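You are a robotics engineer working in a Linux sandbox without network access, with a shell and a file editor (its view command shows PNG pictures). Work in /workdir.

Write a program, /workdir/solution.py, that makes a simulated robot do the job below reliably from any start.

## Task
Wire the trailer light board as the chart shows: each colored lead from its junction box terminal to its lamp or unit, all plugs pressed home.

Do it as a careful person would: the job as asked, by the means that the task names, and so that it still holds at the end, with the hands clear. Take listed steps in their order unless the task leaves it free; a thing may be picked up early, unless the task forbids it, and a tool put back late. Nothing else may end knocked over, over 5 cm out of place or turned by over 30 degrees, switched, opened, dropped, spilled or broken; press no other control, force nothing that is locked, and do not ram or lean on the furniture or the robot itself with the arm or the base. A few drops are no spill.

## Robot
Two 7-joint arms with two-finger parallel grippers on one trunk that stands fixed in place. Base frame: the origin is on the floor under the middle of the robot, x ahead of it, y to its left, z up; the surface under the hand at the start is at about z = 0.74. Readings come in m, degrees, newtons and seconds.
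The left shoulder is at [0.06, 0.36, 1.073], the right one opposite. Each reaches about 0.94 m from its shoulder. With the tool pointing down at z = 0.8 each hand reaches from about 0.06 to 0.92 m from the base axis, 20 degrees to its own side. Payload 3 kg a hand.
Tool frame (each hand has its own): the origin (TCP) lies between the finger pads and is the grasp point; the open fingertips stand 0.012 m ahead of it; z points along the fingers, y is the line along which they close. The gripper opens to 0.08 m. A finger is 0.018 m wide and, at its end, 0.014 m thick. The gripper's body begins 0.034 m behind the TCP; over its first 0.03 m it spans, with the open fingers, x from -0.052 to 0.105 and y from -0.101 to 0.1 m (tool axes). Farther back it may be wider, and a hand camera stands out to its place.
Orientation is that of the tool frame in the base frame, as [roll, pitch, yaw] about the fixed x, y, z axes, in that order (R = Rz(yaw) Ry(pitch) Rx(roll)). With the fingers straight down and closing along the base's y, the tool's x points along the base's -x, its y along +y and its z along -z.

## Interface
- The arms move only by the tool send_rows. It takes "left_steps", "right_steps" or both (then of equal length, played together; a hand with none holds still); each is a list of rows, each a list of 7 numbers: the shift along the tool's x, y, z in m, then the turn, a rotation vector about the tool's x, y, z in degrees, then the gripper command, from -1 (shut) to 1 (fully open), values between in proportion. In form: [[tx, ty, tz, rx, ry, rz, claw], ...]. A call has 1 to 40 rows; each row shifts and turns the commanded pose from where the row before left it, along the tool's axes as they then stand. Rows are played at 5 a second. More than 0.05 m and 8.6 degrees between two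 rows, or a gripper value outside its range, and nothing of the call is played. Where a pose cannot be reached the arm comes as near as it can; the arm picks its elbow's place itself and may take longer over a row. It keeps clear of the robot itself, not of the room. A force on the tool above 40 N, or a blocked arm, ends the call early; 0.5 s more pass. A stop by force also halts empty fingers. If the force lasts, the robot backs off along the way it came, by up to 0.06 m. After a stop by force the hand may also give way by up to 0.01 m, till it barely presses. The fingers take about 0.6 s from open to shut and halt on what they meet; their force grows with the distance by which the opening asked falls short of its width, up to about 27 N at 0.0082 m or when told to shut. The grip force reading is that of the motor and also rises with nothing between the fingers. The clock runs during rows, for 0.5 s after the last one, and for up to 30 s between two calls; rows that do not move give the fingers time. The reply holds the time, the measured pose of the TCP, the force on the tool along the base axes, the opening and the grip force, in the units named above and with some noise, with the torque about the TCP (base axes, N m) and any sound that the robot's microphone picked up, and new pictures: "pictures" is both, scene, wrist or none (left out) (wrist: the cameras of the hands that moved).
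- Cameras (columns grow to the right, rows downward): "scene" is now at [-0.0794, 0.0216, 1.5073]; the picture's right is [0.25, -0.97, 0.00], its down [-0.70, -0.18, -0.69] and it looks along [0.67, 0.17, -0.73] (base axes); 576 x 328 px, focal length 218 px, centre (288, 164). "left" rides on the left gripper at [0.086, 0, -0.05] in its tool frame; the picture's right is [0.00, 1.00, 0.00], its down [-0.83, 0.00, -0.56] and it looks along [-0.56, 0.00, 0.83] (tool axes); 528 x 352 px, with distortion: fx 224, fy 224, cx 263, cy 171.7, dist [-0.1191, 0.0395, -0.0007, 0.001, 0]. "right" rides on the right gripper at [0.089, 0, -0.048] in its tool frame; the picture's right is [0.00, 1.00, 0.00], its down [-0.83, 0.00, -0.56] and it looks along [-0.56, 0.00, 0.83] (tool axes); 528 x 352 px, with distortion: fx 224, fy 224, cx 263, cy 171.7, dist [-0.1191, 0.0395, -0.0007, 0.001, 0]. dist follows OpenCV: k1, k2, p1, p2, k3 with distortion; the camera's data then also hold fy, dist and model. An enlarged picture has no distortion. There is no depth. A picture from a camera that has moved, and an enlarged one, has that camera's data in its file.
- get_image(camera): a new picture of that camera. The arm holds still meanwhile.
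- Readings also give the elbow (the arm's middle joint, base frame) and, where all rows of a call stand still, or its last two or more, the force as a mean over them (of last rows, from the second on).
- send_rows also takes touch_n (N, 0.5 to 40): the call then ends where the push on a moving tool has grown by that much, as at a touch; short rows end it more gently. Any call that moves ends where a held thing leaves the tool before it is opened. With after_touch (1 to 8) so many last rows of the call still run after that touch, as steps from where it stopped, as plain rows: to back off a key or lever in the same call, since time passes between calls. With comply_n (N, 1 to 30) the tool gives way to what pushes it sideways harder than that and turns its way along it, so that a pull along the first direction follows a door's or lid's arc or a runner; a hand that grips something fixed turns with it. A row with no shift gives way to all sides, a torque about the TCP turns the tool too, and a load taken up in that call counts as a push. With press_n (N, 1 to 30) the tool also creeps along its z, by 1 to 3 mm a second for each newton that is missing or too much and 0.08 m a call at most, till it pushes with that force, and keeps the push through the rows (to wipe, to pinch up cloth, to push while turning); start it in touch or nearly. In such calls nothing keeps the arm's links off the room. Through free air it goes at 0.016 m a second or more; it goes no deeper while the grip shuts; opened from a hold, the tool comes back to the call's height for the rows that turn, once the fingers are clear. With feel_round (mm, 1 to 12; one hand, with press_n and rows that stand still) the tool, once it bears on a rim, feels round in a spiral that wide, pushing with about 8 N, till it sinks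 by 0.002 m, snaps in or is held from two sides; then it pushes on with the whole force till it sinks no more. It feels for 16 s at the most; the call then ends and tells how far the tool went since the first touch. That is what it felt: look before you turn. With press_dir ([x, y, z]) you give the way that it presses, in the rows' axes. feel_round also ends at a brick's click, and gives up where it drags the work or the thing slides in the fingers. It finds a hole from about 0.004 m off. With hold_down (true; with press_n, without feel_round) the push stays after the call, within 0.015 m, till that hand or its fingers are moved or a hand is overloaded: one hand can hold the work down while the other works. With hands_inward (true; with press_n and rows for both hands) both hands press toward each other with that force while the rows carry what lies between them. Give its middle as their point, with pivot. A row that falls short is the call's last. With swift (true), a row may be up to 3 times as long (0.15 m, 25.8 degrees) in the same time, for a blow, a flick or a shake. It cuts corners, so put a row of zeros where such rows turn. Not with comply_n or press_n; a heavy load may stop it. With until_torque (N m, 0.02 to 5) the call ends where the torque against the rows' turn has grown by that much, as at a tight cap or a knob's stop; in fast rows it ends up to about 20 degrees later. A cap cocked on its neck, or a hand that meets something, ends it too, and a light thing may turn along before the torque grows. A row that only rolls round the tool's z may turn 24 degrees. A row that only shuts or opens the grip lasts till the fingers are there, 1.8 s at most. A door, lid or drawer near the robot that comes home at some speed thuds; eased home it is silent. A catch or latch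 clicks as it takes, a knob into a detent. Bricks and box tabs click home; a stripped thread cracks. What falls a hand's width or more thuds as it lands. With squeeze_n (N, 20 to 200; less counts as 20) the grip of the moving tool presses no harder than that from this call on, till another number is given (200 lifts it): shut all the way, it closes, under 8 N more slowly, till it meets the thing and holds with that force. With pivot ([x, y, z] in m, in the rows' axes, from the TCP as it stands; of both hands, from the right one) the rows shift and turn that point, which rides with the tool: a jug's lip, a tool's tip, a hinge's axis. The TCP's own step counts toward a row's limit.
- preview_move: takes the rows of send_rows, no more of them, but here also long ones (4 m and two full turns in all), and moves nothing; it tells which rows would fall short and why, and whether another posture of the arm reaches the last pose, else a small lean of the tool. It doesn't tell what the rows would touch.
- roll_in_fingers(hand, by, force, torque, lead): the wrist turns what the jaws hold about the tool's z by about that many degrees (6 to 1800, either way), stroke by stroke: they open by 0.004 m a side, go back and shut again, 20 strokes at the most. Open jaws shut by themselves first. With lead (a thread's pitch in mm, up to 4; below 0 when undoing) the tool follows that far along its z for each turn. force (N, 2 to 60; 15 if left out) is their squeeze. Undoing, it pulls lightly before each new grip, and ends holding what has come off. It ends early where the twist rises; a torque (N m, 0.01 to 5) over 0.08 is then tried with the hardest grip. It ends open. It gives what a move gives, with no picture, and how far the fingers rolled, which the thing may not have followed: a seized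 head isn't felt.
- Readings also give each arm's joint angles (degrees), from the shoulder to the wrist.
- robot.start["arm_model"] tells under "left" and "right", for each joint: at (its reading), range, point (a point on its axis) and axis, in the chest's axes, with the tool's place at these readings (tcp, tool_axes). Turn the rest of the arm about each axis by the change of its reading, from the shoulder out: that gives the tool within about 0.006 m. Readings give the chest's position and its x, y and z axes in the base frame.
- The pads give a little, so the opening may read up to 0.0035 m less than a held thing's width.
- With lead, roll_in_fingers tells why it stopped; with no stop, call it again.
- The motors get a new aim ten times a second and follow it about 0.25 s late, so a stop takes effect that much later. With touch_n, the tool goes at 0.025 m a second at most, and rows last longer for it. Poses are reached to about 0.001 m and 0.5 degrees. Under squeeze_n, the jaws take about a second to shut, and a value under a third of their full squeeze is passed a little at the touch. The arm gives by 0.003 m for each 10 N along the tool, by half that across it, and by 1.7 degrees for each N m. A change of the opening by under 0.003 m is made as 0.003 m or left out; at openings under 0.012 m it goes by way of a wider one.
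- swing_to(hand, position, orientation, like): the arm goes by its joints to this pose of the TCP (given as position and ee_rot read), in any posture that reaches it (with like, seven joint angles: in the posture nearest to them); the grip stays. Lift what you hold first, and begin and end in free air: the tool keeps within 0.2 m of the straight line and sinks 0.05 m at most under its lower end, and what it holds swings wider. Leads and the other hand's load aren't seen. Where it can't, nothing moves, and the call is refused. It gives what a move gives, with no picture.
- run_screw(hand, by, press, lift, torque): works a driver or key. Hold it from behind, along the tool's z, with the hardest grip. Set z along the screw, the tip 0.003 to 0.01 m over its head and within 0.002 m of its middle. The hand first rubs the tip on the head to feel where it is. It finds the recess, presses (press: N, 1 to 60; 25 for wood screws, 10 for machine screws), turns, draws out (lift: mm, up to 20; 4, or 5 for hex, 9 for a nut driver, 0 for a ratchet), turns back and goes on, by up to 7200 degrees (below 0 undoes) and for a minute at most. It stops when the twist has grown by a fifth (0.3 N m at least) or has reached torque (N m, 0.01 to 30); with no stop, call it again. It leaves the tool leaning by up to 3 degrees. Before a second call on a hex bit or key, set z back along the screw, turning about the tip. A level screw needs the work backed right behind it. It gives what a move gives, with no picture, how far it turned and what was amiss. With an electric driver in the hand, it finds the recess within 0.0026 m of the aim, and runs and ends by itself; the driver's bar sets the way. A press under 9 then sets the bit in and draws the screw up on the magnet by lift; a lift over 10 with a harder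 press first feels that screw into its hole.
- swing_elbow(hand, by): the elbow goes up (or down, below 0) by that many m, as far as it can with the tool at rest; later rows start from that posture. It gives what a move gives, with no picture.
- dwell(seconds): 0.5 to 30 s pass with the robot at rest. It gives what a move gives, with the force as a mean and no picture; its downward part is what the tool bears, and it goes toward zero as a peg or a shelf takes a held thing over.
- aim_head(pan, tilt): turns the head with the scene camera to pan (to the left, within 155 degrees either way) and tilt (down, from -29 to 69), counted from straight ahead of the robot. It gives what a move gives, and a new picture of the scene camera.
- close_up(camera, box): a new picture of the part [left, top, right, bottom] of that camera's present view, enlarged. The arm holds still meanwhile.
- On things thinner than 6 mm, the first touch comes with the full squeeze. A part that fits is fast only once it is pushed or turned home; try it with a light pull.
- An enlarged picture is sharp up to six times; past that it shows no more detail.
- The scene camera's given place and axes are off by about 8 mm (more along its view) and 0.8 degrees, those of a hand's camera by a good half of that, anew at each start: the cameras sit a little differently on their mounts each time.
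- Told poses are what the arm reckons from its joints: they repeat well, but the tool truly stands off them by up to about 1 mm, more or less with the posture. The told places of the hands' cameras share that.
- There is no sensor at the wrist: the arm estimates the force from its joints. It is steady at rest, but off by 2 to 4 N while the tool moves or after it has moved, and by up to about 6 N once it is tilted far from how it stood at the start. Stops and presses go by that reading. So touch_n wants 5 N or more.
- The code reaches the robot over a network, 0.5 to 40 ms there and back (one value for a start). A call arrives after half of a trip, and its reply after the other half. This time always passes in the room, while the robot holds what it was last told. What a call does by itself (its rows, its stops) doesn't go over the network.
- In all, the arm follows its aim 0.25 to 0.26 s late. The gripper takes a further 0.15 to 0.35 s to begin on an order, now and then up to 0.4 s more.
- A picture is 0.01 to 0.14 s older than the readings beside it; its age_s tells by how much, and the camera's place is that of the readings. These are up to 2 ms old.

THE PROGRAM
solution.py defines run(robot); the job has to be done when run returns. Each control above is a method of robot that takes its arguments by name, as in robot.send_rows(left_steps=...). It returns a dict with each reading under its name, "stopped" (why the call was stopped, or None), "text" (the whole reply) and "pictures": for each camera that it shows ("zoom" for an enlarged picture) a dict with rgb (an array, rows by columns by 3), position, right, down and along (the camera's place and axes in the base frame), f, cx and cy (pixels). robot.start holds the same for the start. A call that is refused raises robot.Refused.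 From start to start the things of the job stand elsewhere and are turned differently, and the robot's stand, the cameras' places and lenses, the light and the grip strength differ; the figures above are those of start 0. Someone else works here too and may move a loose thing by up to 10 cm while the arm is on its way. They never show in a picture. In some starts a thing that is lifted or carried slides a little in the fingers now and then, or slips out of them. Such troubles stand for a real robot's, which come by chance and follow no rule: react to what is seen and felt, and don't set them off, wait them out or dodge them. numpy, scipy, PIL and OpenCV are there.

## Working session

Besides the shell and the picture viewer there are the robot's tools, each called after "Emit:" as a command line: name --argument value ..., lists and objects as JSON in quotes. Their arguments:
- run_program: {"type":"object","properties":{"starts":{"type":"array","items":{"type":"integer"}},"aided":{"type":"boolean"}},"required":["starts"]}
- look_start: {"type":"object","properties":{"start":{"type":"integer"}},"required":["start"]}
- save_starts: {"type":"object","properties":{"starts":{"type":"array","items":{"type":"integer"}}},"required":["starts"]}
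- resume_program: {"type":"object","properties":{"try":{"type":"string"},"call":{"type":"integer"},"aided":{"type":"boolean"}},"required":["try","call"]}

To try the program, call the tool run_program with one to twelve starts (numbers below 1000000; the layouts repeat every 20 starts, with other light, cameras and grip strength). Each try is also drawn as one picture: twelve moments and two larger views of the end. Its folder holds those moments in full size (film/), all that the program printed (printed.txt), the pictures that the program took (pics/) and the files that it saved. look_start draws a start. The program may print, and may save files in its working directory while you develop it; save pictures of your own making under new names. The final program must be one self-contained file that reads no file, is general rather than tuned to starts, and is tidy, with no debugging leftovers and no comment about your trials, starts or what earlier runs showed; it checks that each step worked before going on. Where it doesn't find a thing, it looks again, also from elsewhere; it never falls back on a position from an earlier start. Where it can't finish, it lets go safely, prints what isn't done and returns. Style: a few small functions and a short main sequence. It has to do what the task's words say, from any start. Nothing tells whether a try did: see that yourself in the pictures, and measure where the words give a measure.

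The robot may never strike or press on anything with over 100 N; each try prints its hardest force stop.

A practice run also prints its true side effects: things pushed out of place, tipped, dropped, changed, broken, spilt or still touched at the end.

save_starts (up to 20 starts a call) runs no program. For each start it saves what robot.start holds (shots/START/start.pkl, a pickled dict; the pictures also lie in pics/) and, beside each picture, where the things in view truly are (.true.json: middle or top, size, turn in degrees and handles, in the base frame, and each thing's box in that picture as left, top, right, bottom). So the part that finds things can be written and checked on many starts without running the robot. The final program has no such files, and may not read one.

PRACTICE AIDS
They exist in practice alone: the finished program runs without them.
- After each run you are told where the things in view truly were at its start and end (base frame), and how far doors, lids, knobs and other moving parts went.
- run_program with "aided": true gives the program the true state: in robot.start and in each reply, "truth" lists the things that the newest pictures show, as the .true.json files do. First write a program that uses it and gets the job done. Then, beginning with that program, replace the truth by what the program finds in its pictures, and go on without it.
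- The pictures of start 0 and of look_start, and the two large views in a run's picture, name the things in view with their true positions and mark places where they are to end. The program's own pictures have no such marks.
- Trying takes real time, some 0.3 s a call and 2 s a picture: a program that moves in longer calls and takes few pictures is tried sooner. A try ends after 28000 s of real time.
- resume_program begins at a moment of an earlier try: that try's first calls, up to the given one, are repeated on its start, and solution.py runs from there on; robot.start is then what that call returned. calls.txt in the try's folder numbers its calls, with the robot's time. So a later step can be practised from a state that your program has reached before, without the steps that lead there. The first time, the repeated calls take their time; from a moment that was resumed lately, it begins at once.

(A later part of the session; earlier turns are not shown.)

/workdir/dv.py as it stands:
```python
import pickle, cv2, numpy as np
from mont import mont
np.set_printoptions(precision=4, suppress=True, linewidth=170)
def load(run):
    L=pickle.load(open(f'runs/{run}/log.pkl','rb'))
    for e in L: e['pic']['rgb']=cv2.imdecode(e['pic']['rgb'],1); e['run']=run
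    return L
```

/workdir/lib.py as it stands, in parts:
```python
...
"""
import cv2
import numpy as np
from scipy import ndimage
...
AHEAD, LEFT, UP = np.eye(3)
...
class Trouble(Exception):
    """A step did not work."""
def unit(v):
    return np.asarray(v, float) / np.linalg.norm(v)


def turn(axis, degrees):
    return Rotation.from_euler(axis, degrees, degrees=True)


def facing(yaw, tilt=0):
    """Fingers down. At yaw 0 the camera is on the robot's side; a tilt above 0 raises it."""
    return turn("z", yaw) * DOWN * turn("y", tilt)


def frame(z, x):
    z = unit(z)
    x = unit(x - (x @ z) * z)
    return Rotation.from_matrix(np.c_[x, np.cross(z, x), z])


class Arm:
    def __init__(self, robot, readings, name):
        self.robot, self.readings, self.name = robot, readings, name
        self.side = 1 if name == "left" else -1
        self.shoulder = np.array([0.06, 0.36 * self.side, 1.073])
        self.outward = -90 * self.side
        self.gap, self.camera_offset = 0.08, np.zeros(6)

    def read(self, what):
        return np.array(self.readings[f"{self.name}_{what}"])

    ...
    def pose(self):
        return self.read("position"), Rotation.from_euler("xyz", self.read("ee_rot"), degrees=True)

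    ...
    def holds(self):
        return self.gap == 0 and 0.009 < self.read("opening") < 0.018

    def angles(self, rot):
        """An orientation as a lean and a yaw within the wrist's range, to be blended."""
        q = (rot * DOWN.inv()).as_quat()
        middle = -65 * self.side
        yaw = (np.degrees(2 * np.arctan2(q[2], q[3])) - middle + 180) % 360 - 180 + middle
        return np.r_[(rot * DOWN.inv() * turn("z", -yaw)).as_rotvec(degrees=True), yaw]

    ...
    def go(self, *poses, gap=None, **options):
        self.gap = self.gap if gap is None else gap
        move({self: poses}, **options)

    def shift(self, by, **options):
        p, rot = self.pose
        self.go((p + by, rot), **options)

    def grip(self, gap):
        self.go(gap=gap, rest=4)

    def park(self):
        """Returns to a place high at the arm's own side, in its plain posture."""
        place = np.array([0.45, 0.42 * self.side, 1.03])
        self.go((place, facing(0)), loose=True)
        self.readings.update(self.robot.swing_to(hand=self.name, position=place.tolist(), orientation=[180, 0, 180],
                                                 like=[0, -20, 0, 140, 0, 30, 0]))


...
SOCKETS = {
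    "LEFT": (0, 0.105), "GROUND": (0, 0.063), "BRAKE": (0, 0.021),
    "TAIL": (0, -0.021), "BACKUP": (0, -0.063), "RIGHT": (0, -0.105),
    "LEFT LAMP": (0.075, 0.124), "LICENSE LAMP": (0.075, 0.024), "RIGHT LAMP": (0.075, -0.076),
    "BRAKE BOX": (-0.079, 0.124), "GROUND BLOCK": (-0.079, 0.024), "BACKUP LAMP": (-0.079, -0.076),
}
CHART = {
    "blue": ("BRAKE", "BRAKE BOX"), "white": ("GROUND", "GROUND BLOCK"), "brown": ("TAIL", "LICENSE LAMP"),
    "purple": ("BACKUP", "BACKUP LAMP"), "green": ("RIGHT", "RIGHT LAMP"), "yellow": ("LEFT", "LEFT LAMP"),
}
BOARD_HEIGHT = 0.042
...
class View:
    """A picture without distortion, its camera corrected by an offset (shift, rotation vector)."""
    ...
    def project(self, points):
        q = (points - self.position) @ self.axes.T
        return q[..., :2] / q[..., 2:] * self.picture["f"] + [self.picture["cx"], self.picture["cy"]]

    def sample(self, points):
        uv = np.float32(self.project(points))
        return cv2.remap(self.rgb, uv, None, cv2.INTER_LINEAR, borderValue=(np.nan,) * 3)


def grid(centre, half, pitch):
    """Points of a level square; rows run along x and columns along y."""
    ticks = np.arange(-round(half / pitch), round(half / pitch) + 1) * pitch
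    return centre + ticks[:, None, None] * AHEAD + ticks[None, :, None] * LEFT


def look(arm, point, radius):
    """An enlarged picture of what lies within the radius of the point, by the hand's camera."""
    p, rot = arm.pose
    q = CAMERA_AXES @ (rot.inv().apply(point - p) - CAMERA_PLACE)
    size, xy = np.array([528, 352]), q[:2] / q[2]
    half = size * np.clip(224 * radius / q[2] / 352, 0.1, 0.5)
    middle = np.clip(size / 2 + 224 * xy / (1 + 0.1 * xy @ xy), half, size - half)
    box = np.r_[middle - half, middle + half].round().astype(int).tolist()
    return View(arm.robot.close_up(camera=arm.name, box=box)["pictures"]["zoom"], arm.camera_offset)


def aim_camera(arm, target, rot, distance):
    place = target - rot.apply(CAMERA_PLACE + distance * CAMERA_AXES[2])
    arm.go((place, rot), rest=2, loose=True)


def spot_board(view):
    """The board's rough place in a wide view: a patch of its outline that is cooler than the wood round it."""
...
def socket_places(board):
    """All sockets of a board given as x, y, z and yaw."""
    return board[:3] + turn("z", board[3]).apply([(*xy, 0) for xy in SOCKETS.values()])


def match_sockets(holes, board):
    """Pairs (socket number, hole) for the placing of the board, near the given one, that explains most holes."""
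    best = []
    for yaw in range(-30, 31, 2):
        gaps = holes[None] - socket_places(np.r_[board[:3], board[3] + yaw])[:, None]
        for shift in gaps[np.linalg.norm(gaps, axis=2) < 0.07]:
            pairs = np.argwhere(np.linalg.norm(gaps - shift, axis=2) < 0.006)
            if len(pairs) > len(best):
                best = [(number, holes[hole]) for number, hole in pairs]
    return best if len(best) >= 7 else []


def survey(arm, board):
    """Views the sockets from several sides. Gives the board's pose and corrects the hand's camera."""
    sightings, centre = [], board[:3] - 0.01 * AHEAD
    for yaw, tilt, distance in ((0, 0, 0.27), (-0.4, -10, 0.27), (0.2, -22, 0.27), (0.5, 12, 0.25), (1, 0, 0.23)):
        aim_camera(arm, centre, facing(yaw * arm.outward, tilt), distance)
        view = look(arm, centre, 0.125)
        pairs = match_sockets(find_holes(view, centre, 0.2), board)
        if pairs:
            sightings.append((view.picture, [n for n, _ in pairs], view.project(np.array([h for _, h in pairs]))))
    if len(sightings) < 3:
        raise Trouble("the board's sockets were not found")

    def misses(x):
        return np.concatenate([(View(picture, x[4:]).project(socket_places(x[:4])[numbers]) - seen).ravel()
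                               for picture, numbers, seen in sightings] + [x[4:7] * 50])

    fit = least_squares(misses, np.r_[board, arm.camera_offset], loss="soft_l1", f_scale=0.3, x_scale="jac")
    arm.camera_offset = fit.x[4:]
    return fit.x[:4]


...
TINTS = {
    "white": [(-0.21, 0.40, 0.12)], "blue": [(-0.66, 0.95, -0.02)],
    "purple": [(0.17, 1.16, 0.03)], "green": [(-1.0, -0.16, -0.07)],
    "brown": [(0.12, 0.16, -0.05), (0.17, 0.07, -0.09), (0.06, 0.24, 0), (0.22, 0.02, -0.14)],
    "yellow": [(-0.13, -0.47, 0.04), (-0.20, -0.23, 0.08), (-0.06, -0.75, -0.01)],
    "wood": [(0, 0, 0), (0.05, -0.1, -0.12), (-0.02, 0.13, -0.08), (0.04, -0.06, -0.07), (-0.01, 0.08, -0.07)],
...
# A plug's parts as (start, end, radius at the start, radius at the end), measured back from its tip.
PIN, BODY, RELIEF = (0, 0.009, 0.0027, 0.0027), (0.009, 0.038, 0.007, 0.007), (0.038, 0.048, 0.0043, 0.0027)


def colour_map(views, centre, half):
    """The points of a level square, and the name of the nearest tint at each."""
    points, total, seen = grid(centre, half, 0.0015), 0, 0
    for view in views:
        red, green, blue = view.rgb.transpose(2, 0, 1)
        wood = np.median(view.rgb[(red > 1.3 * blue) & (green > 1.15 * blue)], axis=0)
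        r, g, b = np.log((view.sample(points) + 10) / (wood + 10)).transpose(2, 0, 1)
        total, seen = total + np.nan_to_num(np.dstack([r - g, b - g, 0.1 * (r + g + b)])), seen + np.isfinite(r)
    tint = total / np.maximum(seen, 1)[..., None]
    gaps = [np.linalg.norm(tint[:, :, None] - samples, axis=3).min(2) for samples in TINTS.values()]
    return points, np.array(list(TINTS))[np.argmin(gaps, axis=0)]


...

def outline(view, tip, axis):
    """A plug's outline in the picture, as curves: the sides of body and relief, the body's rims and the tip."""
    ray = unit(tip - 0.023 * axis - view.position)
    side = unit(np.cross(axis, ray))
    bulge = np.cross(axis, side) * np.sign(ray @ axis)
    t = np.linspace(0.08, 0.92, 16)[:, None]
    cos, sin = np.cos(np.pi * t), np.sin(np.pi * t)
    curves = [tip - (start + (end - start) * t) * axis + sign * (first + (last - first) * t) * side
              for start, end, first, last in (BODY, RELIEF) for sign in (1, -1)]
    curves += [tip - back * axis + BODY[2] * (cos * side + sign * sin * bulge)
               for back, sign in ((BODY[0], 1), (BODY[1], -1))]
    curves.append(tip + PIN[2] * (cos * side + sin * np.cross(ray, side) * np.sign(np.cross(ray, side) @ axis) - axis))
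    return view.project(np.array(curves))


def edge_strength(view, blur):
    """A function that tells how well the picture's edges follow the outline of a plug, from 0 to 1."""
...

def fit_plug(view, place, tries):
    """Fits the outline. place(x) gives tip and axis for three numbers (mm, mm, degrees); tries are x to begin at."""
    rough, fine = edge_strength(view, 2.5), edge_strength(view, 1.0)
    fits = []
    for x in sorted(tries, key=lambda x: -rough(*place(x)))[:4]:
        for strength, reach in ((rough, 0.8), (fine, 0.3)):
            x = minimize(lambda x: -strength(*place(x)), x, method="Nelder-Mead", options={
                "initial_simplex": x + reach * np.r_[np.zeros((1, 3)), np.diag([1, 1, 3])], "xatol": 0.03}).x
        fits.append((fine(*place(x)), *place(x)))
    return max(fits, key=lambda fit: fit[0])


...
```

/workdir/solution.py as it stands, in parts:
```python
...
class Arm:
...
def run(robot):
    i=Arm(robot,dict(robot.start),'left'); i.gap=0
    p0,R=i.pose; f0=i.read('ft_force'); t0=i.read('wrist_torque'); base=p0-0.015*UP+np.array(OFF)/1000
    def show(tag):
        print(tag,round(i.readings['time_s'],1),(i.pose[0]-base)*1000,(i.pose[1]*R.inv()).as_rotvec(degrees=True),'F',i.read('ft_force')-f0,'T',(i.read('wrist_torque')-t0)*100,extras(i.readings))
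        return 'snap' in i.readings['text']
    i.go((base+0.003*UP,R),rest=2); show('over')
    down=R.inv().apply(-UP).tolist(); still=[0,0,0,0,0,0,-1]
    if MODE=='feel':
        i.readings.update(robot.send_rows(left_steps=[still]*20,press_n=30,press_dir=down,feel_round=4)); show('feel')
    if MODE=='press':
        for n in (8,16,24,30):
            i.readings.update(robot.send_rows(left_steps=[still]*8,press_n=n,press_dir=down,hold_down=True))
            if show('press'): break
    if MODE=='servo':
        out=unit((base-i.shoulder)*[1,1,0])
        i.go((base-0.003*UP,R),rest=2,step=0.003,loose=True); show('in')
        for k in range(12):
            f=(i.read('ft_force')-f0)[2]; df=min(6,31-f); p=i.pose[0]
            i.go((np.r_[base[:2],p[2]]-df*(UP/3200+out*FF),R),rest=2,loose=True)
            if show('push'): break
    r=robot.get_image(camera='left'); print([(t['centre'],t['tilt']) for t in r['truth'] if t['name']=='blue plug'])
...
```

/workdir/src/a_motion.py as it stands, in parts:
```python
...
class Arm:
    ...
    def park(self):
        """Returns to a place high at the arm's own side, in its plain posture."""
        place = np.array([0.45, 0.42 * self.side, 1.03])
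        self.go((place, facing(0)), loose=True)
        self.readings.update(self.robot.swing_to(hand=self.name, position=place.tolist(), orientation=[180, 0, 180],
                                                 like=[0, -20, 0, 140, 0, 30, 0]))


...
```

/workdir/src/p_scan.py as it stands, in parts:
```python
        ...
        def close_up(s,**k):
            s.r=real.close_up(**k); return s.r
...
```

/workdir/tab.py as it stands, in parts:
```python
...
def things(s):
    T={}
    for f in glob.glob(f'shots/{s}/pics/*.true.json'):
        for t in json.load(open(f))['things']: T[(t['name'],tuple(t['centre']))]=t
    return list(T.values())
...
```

View /workdir/view/a.png

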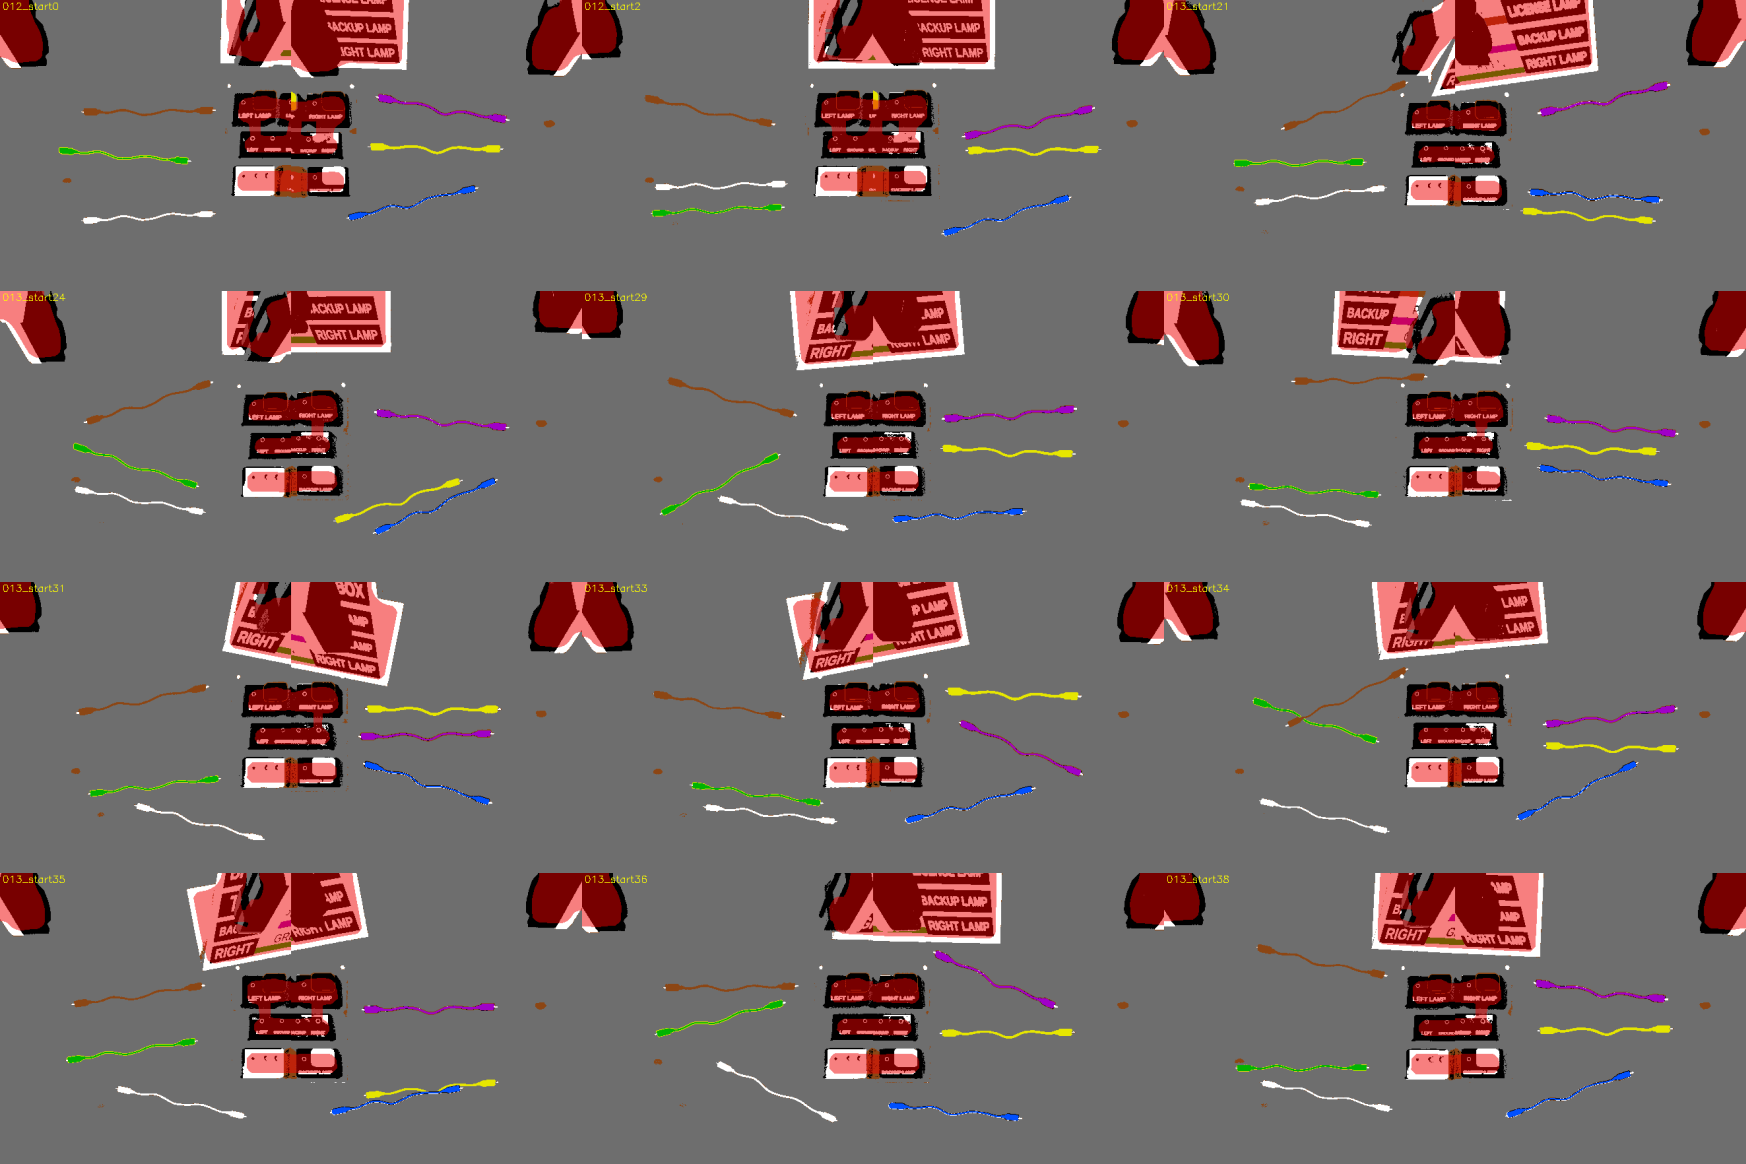

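```bash
cd /workdir; python3 - <<'E'
s=open('src/c_plug.py').read()
a=s.index('def colour_map'); b=s.index('def outline')
s=s[:a]+'''class Patch:
    """A square of the table as seen from above: each point's colour, and its distance from bulky things."""
    PITCH = 0.0015

    def __init__(self, views, centre, half):
        self.points, total, seen = grid(centre, half, self.PITCH), 0, 0
        for view in views:
            red, green, blue = view.rgb.transpose(2, 0, 1)
            wood = np.median(view.rgb[(red > 1.3 * blue) & (green > 1.15 * blue)], axis=0)
            r, g, b = np.log((view.sample(self.points) + 10) / (wood + 10)).transpose(2, 0, 1)
            total, seen = total + np.nan_to_num(np.dstack([r - g, b - g, 0.1 * (r + g + b)])), seen + np.isfinite(r)
        tint = total / np.maximum(seen, 1)[..., None]
        gaps = [np.linalg.norm(tint[:, :, None] - samples, axis=3).min(2) for samples in TINTS.values()]
        self.names = np.array(list(TINTS))[np.argmin(gaps, axis=0)]
        self.wood = np.float32(self.names == "wood")
        self.room = self.PITCH * cv2.distanceTransform(np.uint8(cv2.blur(self.wood, (31, 31)) > 0.25), cv2.DIST_L2, 5)

    def index(self, points):
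        cells = ((points - self.points[0, 0])[:, :2] / self.PITCH).round().astype(int)
        return tuple(np.clip(cells, 0, len(self.points) - 1).T)

    def plugs(self, colour):
        """Plugs as (score, tip, direction), best first: a body on bare wood with a cord at its rear."""
        near, directions = grid(np.zeros(3), 0.039, self.PITCH), turn("z", np.arange(0, 360, 12)).apply(AHEAD)
        own, scores = np.float32(self.names == colour), []
        for direction in directions:
            along, across = near @ direction, abs(near @ np.cross(UP, direction))
            rim = (abs(along - 0.006) < 0.021) & (across < 0.014) & ((along > 0.023) | (across > 0.01))
            parts = ((own, (abs(along) < 0.014) & (across < 0.0062)), (self.wood, rim),
                     (own, (abs(along + 0.027) < 0.008) & (across < 0.003)),
                     (own, (abs(along - 0.027) < 0.008) & (across < 0.003)))
            body, around, cord, front = (cv2.filter2D(mask, -1, np.float32(part / part.sum())) for mask, part in parts)
            scores.append(body ** 2 * around * np.clip(0.3 + cord - front, 0, 1))
        best, which, found = np.max(scores, axis=0) * (self.room > 0.025), np.argmax(scores, axis=0), []
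        while best.max() > 0.4:
            peak = np.unravel_index(best.argmax(), best.shape)
            direction = directions[which[peak]]
            found.append((best[peak], self.points[peak] + 0.0235 * direction, direction))
            best[np.linalg.norm(self.points - self.points[peak], axis=2) < 0.03] = 0
        return found


'''+s[b:]
a=s.index('def fit_plug')
s=s[:a]+'''def fit_plug(view, tip, direction):
    """Tip and direction of a lying plug, refined by fitting its outline to the picture."""
    def place(x):
        axis = turn("z", x[2]).apply(direction)
        return tip + np.r_[x[:2], 0] / 1000 + 0.023 * (axis - direction), axis

    rough, fine, fits = edge_strength(view, 2.5), edge_strength(view, 1.0), []
    tries = product(range(-3, 4), range(-3, 4), range(-12, 13, 4))
    for x in sorted(tries, key=lambda x: -rough(*place(x)))[:4]:
        for strength, reach in ((rough, 0.8), (fine, 0.3)):
            x = minimize(lambda x: -strength(*place(x)), x, method="Nelder-Mead", options={
                "initial_simplex": x + reach * np.r_[np.zeros((1, 3)), np.diag([1, 1, 3])], "xatol": 0.03}).x
        fits.append(place(x))
    return max(fits, key=lambda fit: fine(*fit))
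'''
s=s.replace('PIN, BODY, RELIEF','PIN, BODY, RELIEF',1)
open('src/c_plug.py','w').write(s)

s=open('src/a_motion.py').read()
s=s.replace('import cv2\n','from itertools import product\n\nimport cv2\n')
s=s.replace('''        self.gap, self.camera_offset = 0.08, np.zeros(6)
''','''        self.gap, self.camera_offset = 0.08, np.zeros(6)
        self.other = self.board = self.tip = None
''')
s=s.replace('''0.009 < self.read("opening") < 0.018
''','''0.0105 < self.read("opening") < 0.0155

    def stretch(self, p, rot):
        """How far upper arm and forearm have to span for a pose."""
        z = rot.apply(UP)
        wrist = p - 0.207 * z - self.shoulder
        return np.hypot(wrist @ z, np.linalg.norm(np.cross(wrist, z)) - 0.088)
''')
s=s.replace("[0.45, 0.42 * self.side, 1.03]","[0.42, 0.5 * self.side, 1.05]")
open('src/a_motion.py','w').write(s)

s=open('src/b_see.py').read()
s=s.replace('''    "blue": ("BRAKE", "BRAKE BOX"), "white": ("GROUND", "GROUND BLOCK"), "brown": ("TAIL", "LICENSE LAMP"),
    "purple": ("BACKUP", "BACKUP LAMP"), "green": ("RIGHT", "RIGHT LAMP"), "yellow": ("LEFT", "LEFT LAMP"),
''','''    "brown": ("TAIL", "LICENSE LAMP"), "green": ("RIGHT", "RIGHT LAMP"), "yellow": ("LEFT", "LEFT LAMP"),
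    "purple": ("BACKUP", "BACKUP LAMP"), "white": ("GROUND", "GROUND BLOCK"), "blue": ("BRAKE", "BRAKE BOX"),
''')
s=s.replace("np.linalg.norm(gaps, axis=2) < 0.07]","np.linalg.norm(gaps, axis=2) < 0.1]")
s=s.replace('''            sightings.append((view.picture, [n for n, _ in pairs], view.project(np.array([h for _, h in pairs]))))
''','''            numbers, holes = [n for n, _ in pairs], np.array([hole for _, hole in pairs])
            sightings.append((view.picture, numbers, view.project(holes)))
            board = board + np.r_[np.mean(holes - socket_places(board)[numbers], axis=0), 0]
''')
s=s.replace('''    sightings, centre = [], board[:3] - 0.01 * AHEAD
''','''    sightings = []
''')
s=s.replace('''        aim_camera(arm, centre, facing(yaw * arm.outward, tilt), distance)
''','''        centre = board[:3] - 0.01 * AHEAD
        aim_camera(arm, centre, facing(yaw * arm.outward, tilt), distance)
''')
s=s.replace('''    """Views the sockets from several sides. Gives the board's pose and corrects the hand's camera."""''','''    """Views the sockets from several sides, to measure the board's pose and the offset of the hand's camera."""''')
s=s.replace('''    arm.camera_offset = fit.x[4:]
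    return fit.x[:4]
''','''    arm.board, arm.camera_offset = Board(fit.x[:4]), fit.x[4:]
''')
s=s.replace('''def match_sockets''','''class Board:
    """The board's sockets, the height of a plug that lies on the table, and the x of a free strip in front."""

    def __init__(self, pose):
        self.middle, self.sockets = pose[:3], dict(zip(SOCKETS, socket_places(pose)))
        self.level, self.strip = pose[2] - BOARD_HEIGHT + 0.007, pose[0] - 0.255


def match_sockets''')
open('src/b_see.py','w').write(s)
E
cat > src/d_job.py <<'E'


LEAN = 12  # degrees by which the inserter's hand leans back from an upright plug
GIVER_TIP = np.array([0.011, 0, 0.0067])
INSERTER_TIP = turn("y", LEAN).apply([0, 0, 0.032]) + [0, 0, 0.005]
STIFFNESS, DRIFT = 3200, 0.000125  # N per m along the tool; m that the hand gives outward per N
SEARCH = ((0, 0), (2, 0), (-2, 0), (0, 2), (0, -2), (4, 0), (-4, 0), (6, 0), (-6, 0))  # mm along the tool's x and y


def presenting(giver):
    return facing(giver.outward, -45)


class Grasp:
    """A way for one hand to take a lying plug by its sides; with flip -1 the camera is over the cord."""

    def __init__(self, arm, colour, tip, direction, flip=1):
        self.arm, self.colour, self.tip, self.direction, self.flip = arm, colour, tip, direction, flip
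        point, upright = tip - GIVER_TIP[0] * direction, frame(-UP, flip * direction)
        self.lean = np.radians(np.clip(300 * (arm.stretch(point, upright) - 0.7), 0, 12))
        self.rot = Rotation.from_rotvec(self.lean * unit(np.cross(point - arm.shoulder, UP))) * upright
        self.place = point - self.rot.apply(UP) * (GIVER_TIP[2] + 0.012 * self.lean)

    @property
    def direct(self):
        """Whether the plug can be passed on as it is, to a hand that reaches both its sockets."""
        inserter = self.arm.other
        return self.flip == 1 and self.lean < 0.05 and all(
            inserter.stretch(inserter.board.sockets[name] + 0.03 * UP, facing(0, -LEAN)) < reach
            for name, reach in zip(CHART[self.colour], (0.66, 0.695)))

    def cost(self, patch):
        """Grows with things under the fingers, things near the hand, and awkwardness for the arm."""
        fingers = list(product(np.linspace(-0.011, 0.011, 8), np.outer([1, -1], np.linspace(0.012, 0.028, 8)).flat, [0]))
        hand = [(0.1, 0, 0), (-0.03, 0, 0), (0, 0.09, 0), (0, -0.09, 0)]
        clutter = 1 - patch.wood[patch.index(self.place + self.rot.apply(fingers))].mean()
        crowding = np.clip(1 - patch.room[patch.index(self.place + self.rot.apply(hand))] / 0.05, 0, 1).sum()
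        twist = abs(self.arm.angles(self.rot)[3] + 65 * self.arm.side)
        strain = [60 * (self.arm.stretch(self.place, self.rot) - 0.7), (twist - 125) / 15,
                  20 * (-0.15 - self.tip[1] * self.arm.side)]
        return 6 * clutter + 3 * crowding + np.maximum(strain, 0).sum() + self.lean + 0.3 * (not self.direct)


def find_board(robot, arms):
    for pan, tilt in ((10, 46), (-5, 40), (25, 40)):
        robot.aim_head(pan=pan, tilt=tilt)
        view = View(robot.close_up(camera="scene", box=[0, 0, 576, 328])["pictures"]["zoom"])
        for arm in arms:
            try:
                if not arm.board:
                    survey(arm, np.r_[arm.other.board.middle if arm.other.board else spot_board(view), 0])
            except Trouble as trouble:
                print(trouble)
            arm.park()
        if all(arm.board for arm in arms):
            return
    raise Trouble("the board was not found")


def scan(arm, yaw):
    """The arm's half of the table."""
    centre = np.r_[arm.board.middle[:2] + [-0.02, 0.32 * arm.side], arm.board.level]
    arm.gap = 0.08
    aim_camera(arm, centre, facing(yaw * arm.outward, 8), 0.53)
    views = [look(arm, centre + [x, y, 0], 0.16) for x in (-0.15, 0.15) for y in (-0.16, 0.16)]
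    arm.park()
    return Patch(views, centre, 0.345)


def choose_grasp(arms, colours, tried):
    """The next plug to take: an easy one, first of a lead that lies in the strip, else in the order given."""
    for yaw in (0, 0.7, -0.3):
        patches, options = [scan(arm, yaw) for arm in arms], []
        for order, colour in enumerate(colours):
            plugs = [(patch, *plug) for patch in patches for plug in patch.plugs(colour)]
            in_strip = any(tip[0] < arms[0].board.strip + 0.07 and abs(tip[1]) < 0.28 for _, _, tip, _ in plugs)
            for (patch, score, tip, direction), arm, flip in product(plugs, arms, (1, -1)):
                grasp = Grasp(arm, colour, tip, direction, flip)
                repeats = sum(old.colour == colour and np.linalg.norm(old.tip - tip) < 0.02 for old in tried)
                cost = grasp.cost(patch) + 0.7 * (1 - score) + 0.4 * repeats
                options.append(((max(cost, 1), not in_strip, order, cost), grasp))
        if options:
            return min(options, key=lambda option: option[0])[1]
    raise Trouble("no further lead was found")


def sight_plug(arm, colour, centre, radius):
    """Tip and direction of the plug that lies near the centre."""
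    view = look(arm, centre, radius)
    plugs = Patch([view], centre, radius).plugs(colour)
    if not plugs:
        raise Trouble(f"the {colour} plug is not where it was expected")
    return fit_plug(view, *plugs[0][1:])


def pick(grasp):
    """Looks closely at the plug and grips it."""
    arm = grasp.arm
    arm.go((grasp.place + 0.08 * UP, grasp.rot), gap=0.024, rest=2, loose=True)
    tip, direction = sight_plug(arm, grasp.colour, grasp.tip - 0.024 * grasp.direction, 0.055)
    if np.linalg.norm(tip - grasp.tip) > 0.025 or direction @ grasp.direction < 0.8:
        raise Trouble(f"the {grasp.colour} plug has moved")
    grasp = Grasp(arm, grasp.colour, tip, direction, grasp.flip)
    arm.go((grasp.place - 0.025 * grasp.rot.apply(UP), grasp.rot), rest=1)
    arm.go((grasp.place, grasp.rot), step=0.0125, rest=1)
    arm.grip(0)
    if not arm.holds:
        raise Trouble(f"the {grasp.colour} plug was not gripped")


def hoist(arm):
    """Lifts a lead by one plug till it hangs free, and brings it over the strip."""
    p, rot = arm.pose
    height = arm.board.level + 0.295
    arm.go((np.array([p[0] + np.clip(arm.board.strip - p[0], -0.05, 0.05), p[1], height]), rot),
           (np.array([arm.board.strip, p[1], height]), rot), loose=True)


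def lay(arm, rot, way, height):
    """Draws the hanging lead along the strip, to the left (way 1) or right, so that it trails out straight."""
    x, level = arm.board.strip - 0.03, arm.board.level
    arm.go((np.array([x, -0.06 * way, level + 0.28]), rot))
    arm.go(*[(np.array([x, y * way, level + z]), rot) for y, z in
             ((-0.02, 0.2), (0.12, height + 0.04), (0.24, height + 0.01), (0.22, height))], step=0.025)


def hand_over(giver, place):
    """The giver presents its plug at the place, and the other hand takes it by the rear."""
    inserter = giver.other
    giver.go((place, presenting(giver)), step=0.03, rest=2)
    p, rot = giver.pose
    hold = frame(rot.apply(AHEAD), -AHEAD) * turn("y", -LEAN)
    meet = p + rot.apply(GIVER_TIP) - hold.apply(INSERTER_TIP)
    ready = meet + hold.apply([0.05, 0, -0.07])
    inserter.go((ready, hold), gap=0.036)
    try:
        inserter.go((meet + hold.apply([0.04, 0, -0.008]), hold), (meet, hold), step=0.015, rest=2)
        inserter.grip(0)
        if not inserter.holds:
            raise Trouble("the plug was not taken over")
    except Trouble:
        inserter.grip(0.036)
        inserter.go((ready, hold), loose=True)
        raise
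    tip = giver.pose[0] + giver.pose[1].apply(GIVER_TIP)
    inserter.tip = inserter.pose[1].inv().apply(tip - inserter.pose[0]) * [1, 0, 1]
    giver.grip(0.034)
    giver.go((p + rot.apply([0.02, 0, -0.05]), rot), (p + [0, 0.25 * giver.side, 0.06], facing(giver.outward, -20)))


def take_free_end(giver, colour):
    """The inserter lays its lead out, and the giver picks up the plug at the other end."""
    inserter, board = giver.other, giver.board
    giver.go((np.array([board.strip, 0.36 * giver.side, 1.0]), facing(giver.outward)))
    lay(inserter, facing(inserter.outward, -LEAN), inserter.side, 0.04)
    centre = np.array([board.strip + 0.01, 0.03 * inserter.side, board.level])
    aim_camera(giver, centre, facing(giver.outward), 0.25)
    tip, direction = sight_plug(giver, colour, centre, 0.11)
    if direction[1] * giver.side < 0.25:
        raise Trouble(f"the free {colour} plug lies askew")
    pick(Grasp(giver, colour, tip, direction))


def carry(giver, socket):
    """Both hands carry the lead to the socket, the giver keeping its end out of the way."""
    inserter = giver.other
    rot, beside = facing(inserter.outward, -LEAN), np.array([-0.04, 0.12 * giver.side, 0.02])
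    way = [np.r_[p[:2], socket[2] + 0.18] for p in (inserter.pose[0], socket)]
    move({inserter: [(p, rot) for p in way + [socket + 0.07 * UP]],
          giver: [(p + beside, presenting(giver)) for p in way + [socket + 0.11 * UP]]}, step=0.03)


def press(arm, aim, rot):
    """Presses straight down by small steps, then eases off. Tells whether the plug snapped home."""
    unloaded, outward = arm.read("ft_force"), unit((aim - arm.shoulder) * [1, 1, 0])
    arm.go((aim + 0.001 * UP, rot), step=0.006, rest=2, loose=True)
    aim, touch, snapped = aim.copy(), None, False
    for _ in range(18):
        force, height = arm.read("ft_force") - unloaded, arm.pose[0][2]
        if touch is None and force[2] > 4:
            touch = height
        sunk = 0 if touch is None else touch - height
        if snapped or force[2] > (28 if sunk > 0.0008 else 13) or sunk > 0.011 or aim[2] - height > 0.016:
            break
        if sunk > 0.0008:
            aim[:2] += (force[:2] - np.clip(force[:2], -3, 3)) / (2 * STIFFNESS)
        more = min(6, 31 - force[2]) * (UP / STIFFNESS + DRIFT * outward * (touch is not None))
        arm.go((np.r_[aim[:2], height] - more, rot), rest=2, loose=True)
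        snapped = "snap" in arm.readings["text"]
    load = (arm.read("ft_force") - unloaded)[2]
    arm.shift(load * (UP / STIFFNESS + DRIFT * outward), rest=2, loose=True)
    return snapped


def insert(arm, socket, yaw):
    """Presses the held plug home, feeling round the socket where it does not go in, and lets go."""
    rot = facing(yaw, -LEAN)
    for x, y in SEARCH:
        aim = socket - rot.apply(arm.tip) + facing(yaw).apply([x, y, 0]) / 1000
        arm.go((aim + 0.012 * UP, rot), step=0.02, rest=2)
        if press(arm, aim, rot):
            arm.grip(0.026)
            arm.shift(0.1 * UP, step=0.025)
            return
        arm.go((aim + 0.012 * UP, rot), step=0.008, rest=1, loose=True)
    arm.shift(0.02 * UP)
    arm.grip(0.026)
    raise Trouble("the plug did not go home")


def unplug(arm, socket):
    """Pulls a seated plug out again."""
    rot, arm.tip = facing(arm.outward, -LEAN), INSERTER_TIP
    seat = socket - PIN[1] * UP - rot.apply(arm.tip)
    arm.go((seat + 0.2 * UP, rot), gap=0.04)
    arm.go((seat, rot), step=0.02, rest=2)
    arm.grip(0)
    if not arm.holds:
        raise Trouble("the seated plug was not gripped")
    arm.shift(0.03 * UP, step=0.004, rest=2)


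def withdraw(arms):
    """Opens each hand that has no plug and takes it out of the way."""
    for arm in arms:
        arm.go(rest=4)
        if not arm.holds:
            arm.grip(max(arm.gap, 0.026))
            arm.shift([-0.02, 0.03 * arm.side, max(0.98 - arm.pose[0][2], 0.02)], loose=True)
            arm.park()


def wire(giver, colour):
    """Wires the lead that the giver holds, going back some steps where a plug is lost. False if the lead lies loose."""
    inserter, strip = giver.other, giver.board.strip
    terminal, lamp = (inserter.board.sockets[name] for name in CHART[colour])
    begun = False
    for _ in range(8):
        try:
            if not (giver.holds or inserter.holds):
                if not begun:
                    return False
                unplug(inserter, terminal)
                begun = False
            if not begun:
                if not inserter.holds:
                    hoist(giver)
                    hand_over(giver, np.array([strip, 0.06 * giver.side, 1.02]))
                elif not giver.holds:
                    hoist(inserter)
                if not giver.holds:
                    take_free_end(giver, colour)
                carry(giver, terminal)
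                insert(inserter, terminal, inserter.outward)
                begun = True
            if giver.holds:
                inserter.go((terminal + [-0.1, 0.13 * inserter.side, 0.2], facing(inserter.outward, -LEAN)))
                hand_over(giver, terminal + [-0.09, 0.05 * giver.side, 0.14])
            giver.park()
            inserter.go(((terminal + lamp) / 2 + 0.15 * UP, facing(0, -LEAN)),
                        (lamp + 0.1 * UP, facing(0, -LEAN)), step=0.025)
            insert(inserter, lamp, 0)
            return True
        except Trouble as trouble:
            print(f"{colour}: {trouble}")
            withdraw((giver, inserter))
    raise Trouble(f"the {colour} lead could not be wired")


def fetch_and_wire(grasp):
    """Wires the lead or, where it cannot be passed on as taken, lays it in the strip. Tells whether it is wired."""
    arm = grasp.arm
    try:
        arm.go((np.r_[grasp.place[:2], 1.0], grasp.rot), loose=True)
        pick(grasp)
        if not grasp.direct:
            hoist(arm)
            lay(arm, facing(arm.outward), arm.side * grasp.flip, 0.012)
            arm.grip(0.034)
            return False
    except Trouble as trouble:
        print(f"{grasp.colour}: {trouble}")
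        arm.grip(0.034)
        return False
    return wire(arm, grasp.colour)


def run(robot):
    readings = dict(robot.start)
    arms = left, right = [Arm(robot, readings, name) for name in ("left", "right")]
    left.other, right.other = right, left
    todo, tried = list(CHART), []
    try:
        withdraw(arms)
        find_board(robot, arms)
        while todo and len(tried) < 24:
            tried.append(choose_grasp(arms, todo, tried))
            if fetch_and_wire(tried[-1]):
                todo.remove(tried[-1].colour)
            withdraw(arms)
    except (Trouble, robot.Refused) as trouble:
        print(trouble)
    if todo:
        print("Not wired:", ", ".join(todo))
E
cat > src/z_dev.py <<'E'


# ---------------- development wrapper ----------------
import pickle, time
np.set_printoptions(precision=1, suppress=True, linewidth=220)
LOG=[]; NOTES=open('log.txt','w'); ST=dict(t=0,calls=0,col=None,truth=[],arms=None)
def note(*a): print('%.0f #%d'%(ST['t'],ST['calls']),*a,file=NOTES,flush=True)
_print=print
def say(*a): _print('%.0f #%d'%(ST['t'],ST['calls']),*a); note('SAY',*a)
def extras(r):
    return [l for l in r['text'].split('\n') if not l.startswith(('left_','right_','time_s','chest','head','stops so','left joints allow','right joints allow','picture','truth'))]
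class Spy:
    def __init__(s,r): s.r=r; s.start=r.start; s.Refused=r.Refused
    def __getattr__(s,name):
        def f(**k):
            r=getattr(s.r,name)(**k); ST['calls']+=1; ST['t']=r.get('time_s',ST['t'])
            if name=='close_up': ST['truth']=r.get('truth',[])
            if name in('send_rows','swing_to'):
                e=[x for x in extras(r) if x!='heard: snap']
                if e and name=='send_rows' or r['stopped']: note('  !',name,r['stopped'],e)
                for h in('left','right'):
                    if np.linalg.norm(r[h+'_ft_force'])>9 and not ST.get('pressing'): note('  ! force',h,np.array(r[h+'_ft_force']),np.array(r[h+'_position'])*1000)
            return r
        return f
def logged(fn,show=lambda *a:''):
    def f(*a,**k):
        note(fn.__name__,show(*a))
        try: return fn(*a,**k)
        except Trouble as e: note('  TROUBLE in',fn.__name__,e); raise
    return f
_look=look
def look(arm,point,radius,tag=None):
    v=_look(arm,point,radius); p,rot=arm.pose
    pic=dict(v.picture); pic['rgb']=cv2.imencode('.png',np.array(pic['rgb']))[1]
    LOG.append(dict(tag=tag or ST.get('tag'),arm=arm.name,pic=pic,offset=arm.camera_offset,p=p,rot=rot.as_matrix(),truth=ST['truth'],point=np.array(point),radius=radius,col=ST['col'],t=ST['t']))
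    return v
def tplug(near):
    T=[t for t in ST['truth'] if t['name']==ST['col']+' plug']
    if not T: return None
    t=min(T,key=lambda t:np.linalg.norm(np.array(t['centre'])-near))
    return np.array(t['centre']),turn('z',t['yaw']).apply(LEFT),t['tilt']
_sight=sight_plug
def sight_plug(arm,colour,centre,radius):
    ST['tag']='near' if radius<0.08 else 'laid'
    tip,d=_sight(arm,colour,centre,radius); c=tip-0.024*d; t=tplug(c)
    note('  seen',ST['tag'],c*1000,'dir %.0f'%np.degrees(np.arctan2(d[1],d[0])),'' if not t else ('err along/across/z',np.array([(c-t[0])@d,(c-t[0])@np.cross(UP,d),(c-t[0])[2]])*1000,'ang %.0f tilt %d'%(np.degrees(np.arcsin(np.cross(t[1],d)[2]*np.sign(t[1]@d))),t[2])))
    return tip,d
_scan=scan
def scan(arm,yaw): ST['tag']='scan'; return _scan(arm,yaw)
_survey=survey
def survey(arm,b):
    ST['tag']='survey'; _survey(arm,b); note('board',arm.name,b[:2]*1000,arm.board.middle*1000,arm.camera_offset*1000)
_faw=fetch_and_wire
def fetch_and_wire(g):
    ST['col']=g.colour; note('=====',g.colour,g.arm.name,(g.tip-g.arm.board.middle)*1000,'flip',g.flip,'lean %.0f'%np.degrees(g.lean),'direct' if g.direct else 'relay')
    ok=_faw(g); pickle.dump(LOG,open('log.pkl','wb'))
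    if ok: ST.setdefault('done',[]).append(g.colour+':'+g.arm.other.name[0])
    return ok
_press=press; _move=move
def move(routes,**kw):
    try: _move(routes,**kw)
    finally:
        for a,poses in routes.items():
            if ST.get('pressing'):
                aim,f0,tr=ST['pressing']; tr.append('%s%s%s'%((a.pose[0]-aim)*1000,(a.read('ft_force')-f0).round().astype(int),'SNAP' if 'snap' in a.readings['text'] else ''))
            elif poses and np.linalg.norm(a.pose[0]-poses[-1][0])>0.004: note('  ! short',a.name,(a.pose[0]-poses[-1][0])*1000,a.read('joint angles'))
def press(arm,aim,rot):
    if ST.pop('first',0):
        tip=arm.pose[0]+arm.pose[1].apply(arm.tip)
        look(arm,tip+0.012*UP,0.035,'held'); t=tplug(tip+0.024*UP)
        note('  held: tip-nominal',(arm.tip-INSERTER_TIP)*1000,'' if not t else ('true centre off (tool x,y; up)',np.r_[rot.inv().apply((t[0]-tip)*[1,1,0])[:2],t[0][2]-tip[2]-0.024]*1000,'tilt',t[2]),'open',arm.read('opening')*1000,'grip',arm.read('grip_force'))
    ST['pressing']=(aim,arm.read('ft_force'),[])
    try: ok=_press(arm,aim,rot); ST.setdefault('tries',[]).append('+' if ok else '-'); return ok
    finally: note('  press',' '.join(ST.pop('pressing')[2]).replace('  ',' ').replace('[ ','['))
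_insert=insert
def insert(arm,socket,yaw):
    note('insert',arm.name,socket*1000); ST['first']=1
    _insert(arm,socket,yaw)
    look(arm,socket+0.02*UP,0.05,'after'); t=tplug(socket)
    if t: note('  after',(t[0]-socket)*1000,t[2])
for n in 'pick hoist lay hand_over take_free_end carry unplug'.split(): globals()[n]=logged(globals()[n])
_run=run
def run(robot):
    global print
    print=lambda *a,**k: _print(*a,**k) if 'file' in k else say(*a)
    try: _run(Spy(robot))
    finally:
        pickle.dump(LOG,open('log.pkl','wb')); say(' '.join(ST.get('done',[])),''.join(ST.get('tries',[])),'cpu %.0f'%time.process_time())
    robot.close_up(camera='scene',box=[200,90,400,204])
E
cat > mk.sh <<'E'
#!/bin/bash
cd /workdir
cat src/a_motion.py src/b_see.py src/c_plug.py src/d_job.py > lib.py
if [ "$1" = final ]; then cp lib.py solution.py; else cat lib.py src/z_dev.py $1 > solution.py; fi
python3 -m pyflakes solution.py 2>/dev/null; python3 -c "import ast;ast.parse(open('solution.py').read())"; wc -l lib.py
E
chmod +x mk.sh; ./mk.sh
cat > t_choose.py <<'E'
import lib
from lib import *
from dv import *
import glob
runs=[r.split('/')[1] for r in sorted(glob.glob('runs/013_*'))]
print(INSERTER_TIP, facing(0,-LEAN).apply(INSERTER_TIP), facing(0,-LEAN).apply([0,0,0.005]))
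for run in runs:
    L=load(run); arms=[Arm(None,{},n) for n in ('left','right')]; arms[0].other,arms[1].other=arms[::-1]
    M={}
    for a in arms:
        a.board=Board(L[0]['board'])
        E=[e for e in L if e['tag']=='scan' and e['arm']==a.name]
        M[a]=Patch([View(e['pic'],e['offset']) for e in E],E[0]['centre']-[0.04,0.03*a.side,0],0.345)
    line=run+' '
    for col in CHART:
        O=[]
        for patch in M.values():
            for s,tip,d in patch.plugs(col):
                for a,f in product(arms,(1,-1)):
                    g=Grasp(a,col,tip,d,f); O.append((g.cost(patch)+0.7*(1-s),g))
        c,g=min(O,key=lambda o:o[0])
        line+='%s(%d) %.2f %s%s%s%s %+.2f| '%(col[:2],len(O)//4,c,g.arm.name[0],'F' if g.flip<0 else '','D' if g.direct else '',' L%.0f'%np.degrees(g.lean) if g.lean else '',g.tip[1]-a.board.middle[1])
    print(line)
E
python3 t_choose.py
```

```text
662 lib.py
[0.0067 0.     0.0363] [ 0.001   0.     -0.0369] [ 0.001   0.     -0.0049]
013_start21 br(2) 0.01 lD +0.42| gr(2) 0.11 lD +0.53| ye(2) 0.00 rD -0.48| pu(2) 1.12 rF -0.51| wh(2) 0.00 lD +0.48| bl(2) 0.14 rD -0.49| 
013_start24 br(2) 0.30 l +0.49| gr(2) 0.03 lD +0.52| ye(3) 0.47 rD -0.41| pu(2) 0.00 rD -0.52| wh(2) 0.34 lF +0.21| bl(2) 0.10 lD -0.20| 
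013_start29 br(2) 0.32 l L1 +0.49| gr(2) 0.15 lD +0.51| ye(2) 0.00 rD -0.48| pu(2) 0.00 rD -0.48| wh(2) 0.77 l +0.38| bl(2) 0.06 rD -0.37| 
013_start30 br(2) 0.39 l L5 +0.39| gr(2) 0.03 lD +0.49| ye(2) 0.00 rD -0.48| pu(2) 0.00 rD -0.53| wh(2) 0.35 lF +0.21| bl(2) 0.02 rD -0.51| 
013_start31 br(2) 0.47 lF L9 +0.20| gr(2) 0.38 l +0.48| ye(2) 0.01 rD -0.50| pu(2) 0.01 rD -0.48| wh(2) 0.33 l +0.38| bl(2) 0.04 rD -0.48| 
013_start33 br(2) 0.30 lF +0.22| gr(2) 0.39 l +0.44| ye(4) 0.01 rD -0.49| pu(2) 0.03 rD -0.50| wh(2) 0.30 l +0.41| bl(2) 0.10 rD -0.39| 
013_start34 br(2) 0.17 lD +0.40| gr(2) 0.01 lD +0.48| ye(2) 0.00 rD -0.53| pu(2) 0.00 rD -0.53| wh(2) 0.04 lD +0.47| bl(2) 0.11 rD -0.44| 
013_start35 br(2) 0.00 lD +0.52| gr(2) 0.01 lD +0.53| ye(2) 0.00 rD -0.49| pu(2) 0.00 rD -0.49| wh(2) 0.07 lD +0.42| bl(2) 0.34 rD -0.41| 
013_start36 br(2) 0.30 l +0.50| gr(2) 0.10 lD +0.52| ye(2) 0.00 rD -0.48| pu(2) 0.02 rD -0.44| wh(2) 0.32 l +0.38| bl(2) 0.01 rD -0.36| 
013_start38 br(2) 0.95 l L12 +0.47| gr(2) 0.40 lF +0.21| ye(2) 0.00 rD -0.52| pu(2) 0.01 rD -0.50| wh(2) 0.45 l +0.46| bl(2) 0.05 rD -0.42| 
```

```bash
cd /workdir; python3 - <<'E'
s=open('src/a_motion.py').read()
s=s.replace('''        self.readings.update(self.robot.swing_to(hand=self.name, position=place.tolist(), orientation=[180, 0, 180],
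                                                 like=[0, -20, 0, 140, 0, 30, 0]))
''','''        with suppress(self.robot.Refused):
            self.readings.update(self.robot.swing_to(hand=self.name, position=place.tolist(),
                                                     orientation=[180, 0, 180], like=[0, -20, 0, 140, 0, 30, 0]))
''').replace("from itertools","from contextlib import suppress\nfrom itertools")
open('src/a_motion.py','w').write(s)
E
./mk.sh
```

```text
664 lib.py
```

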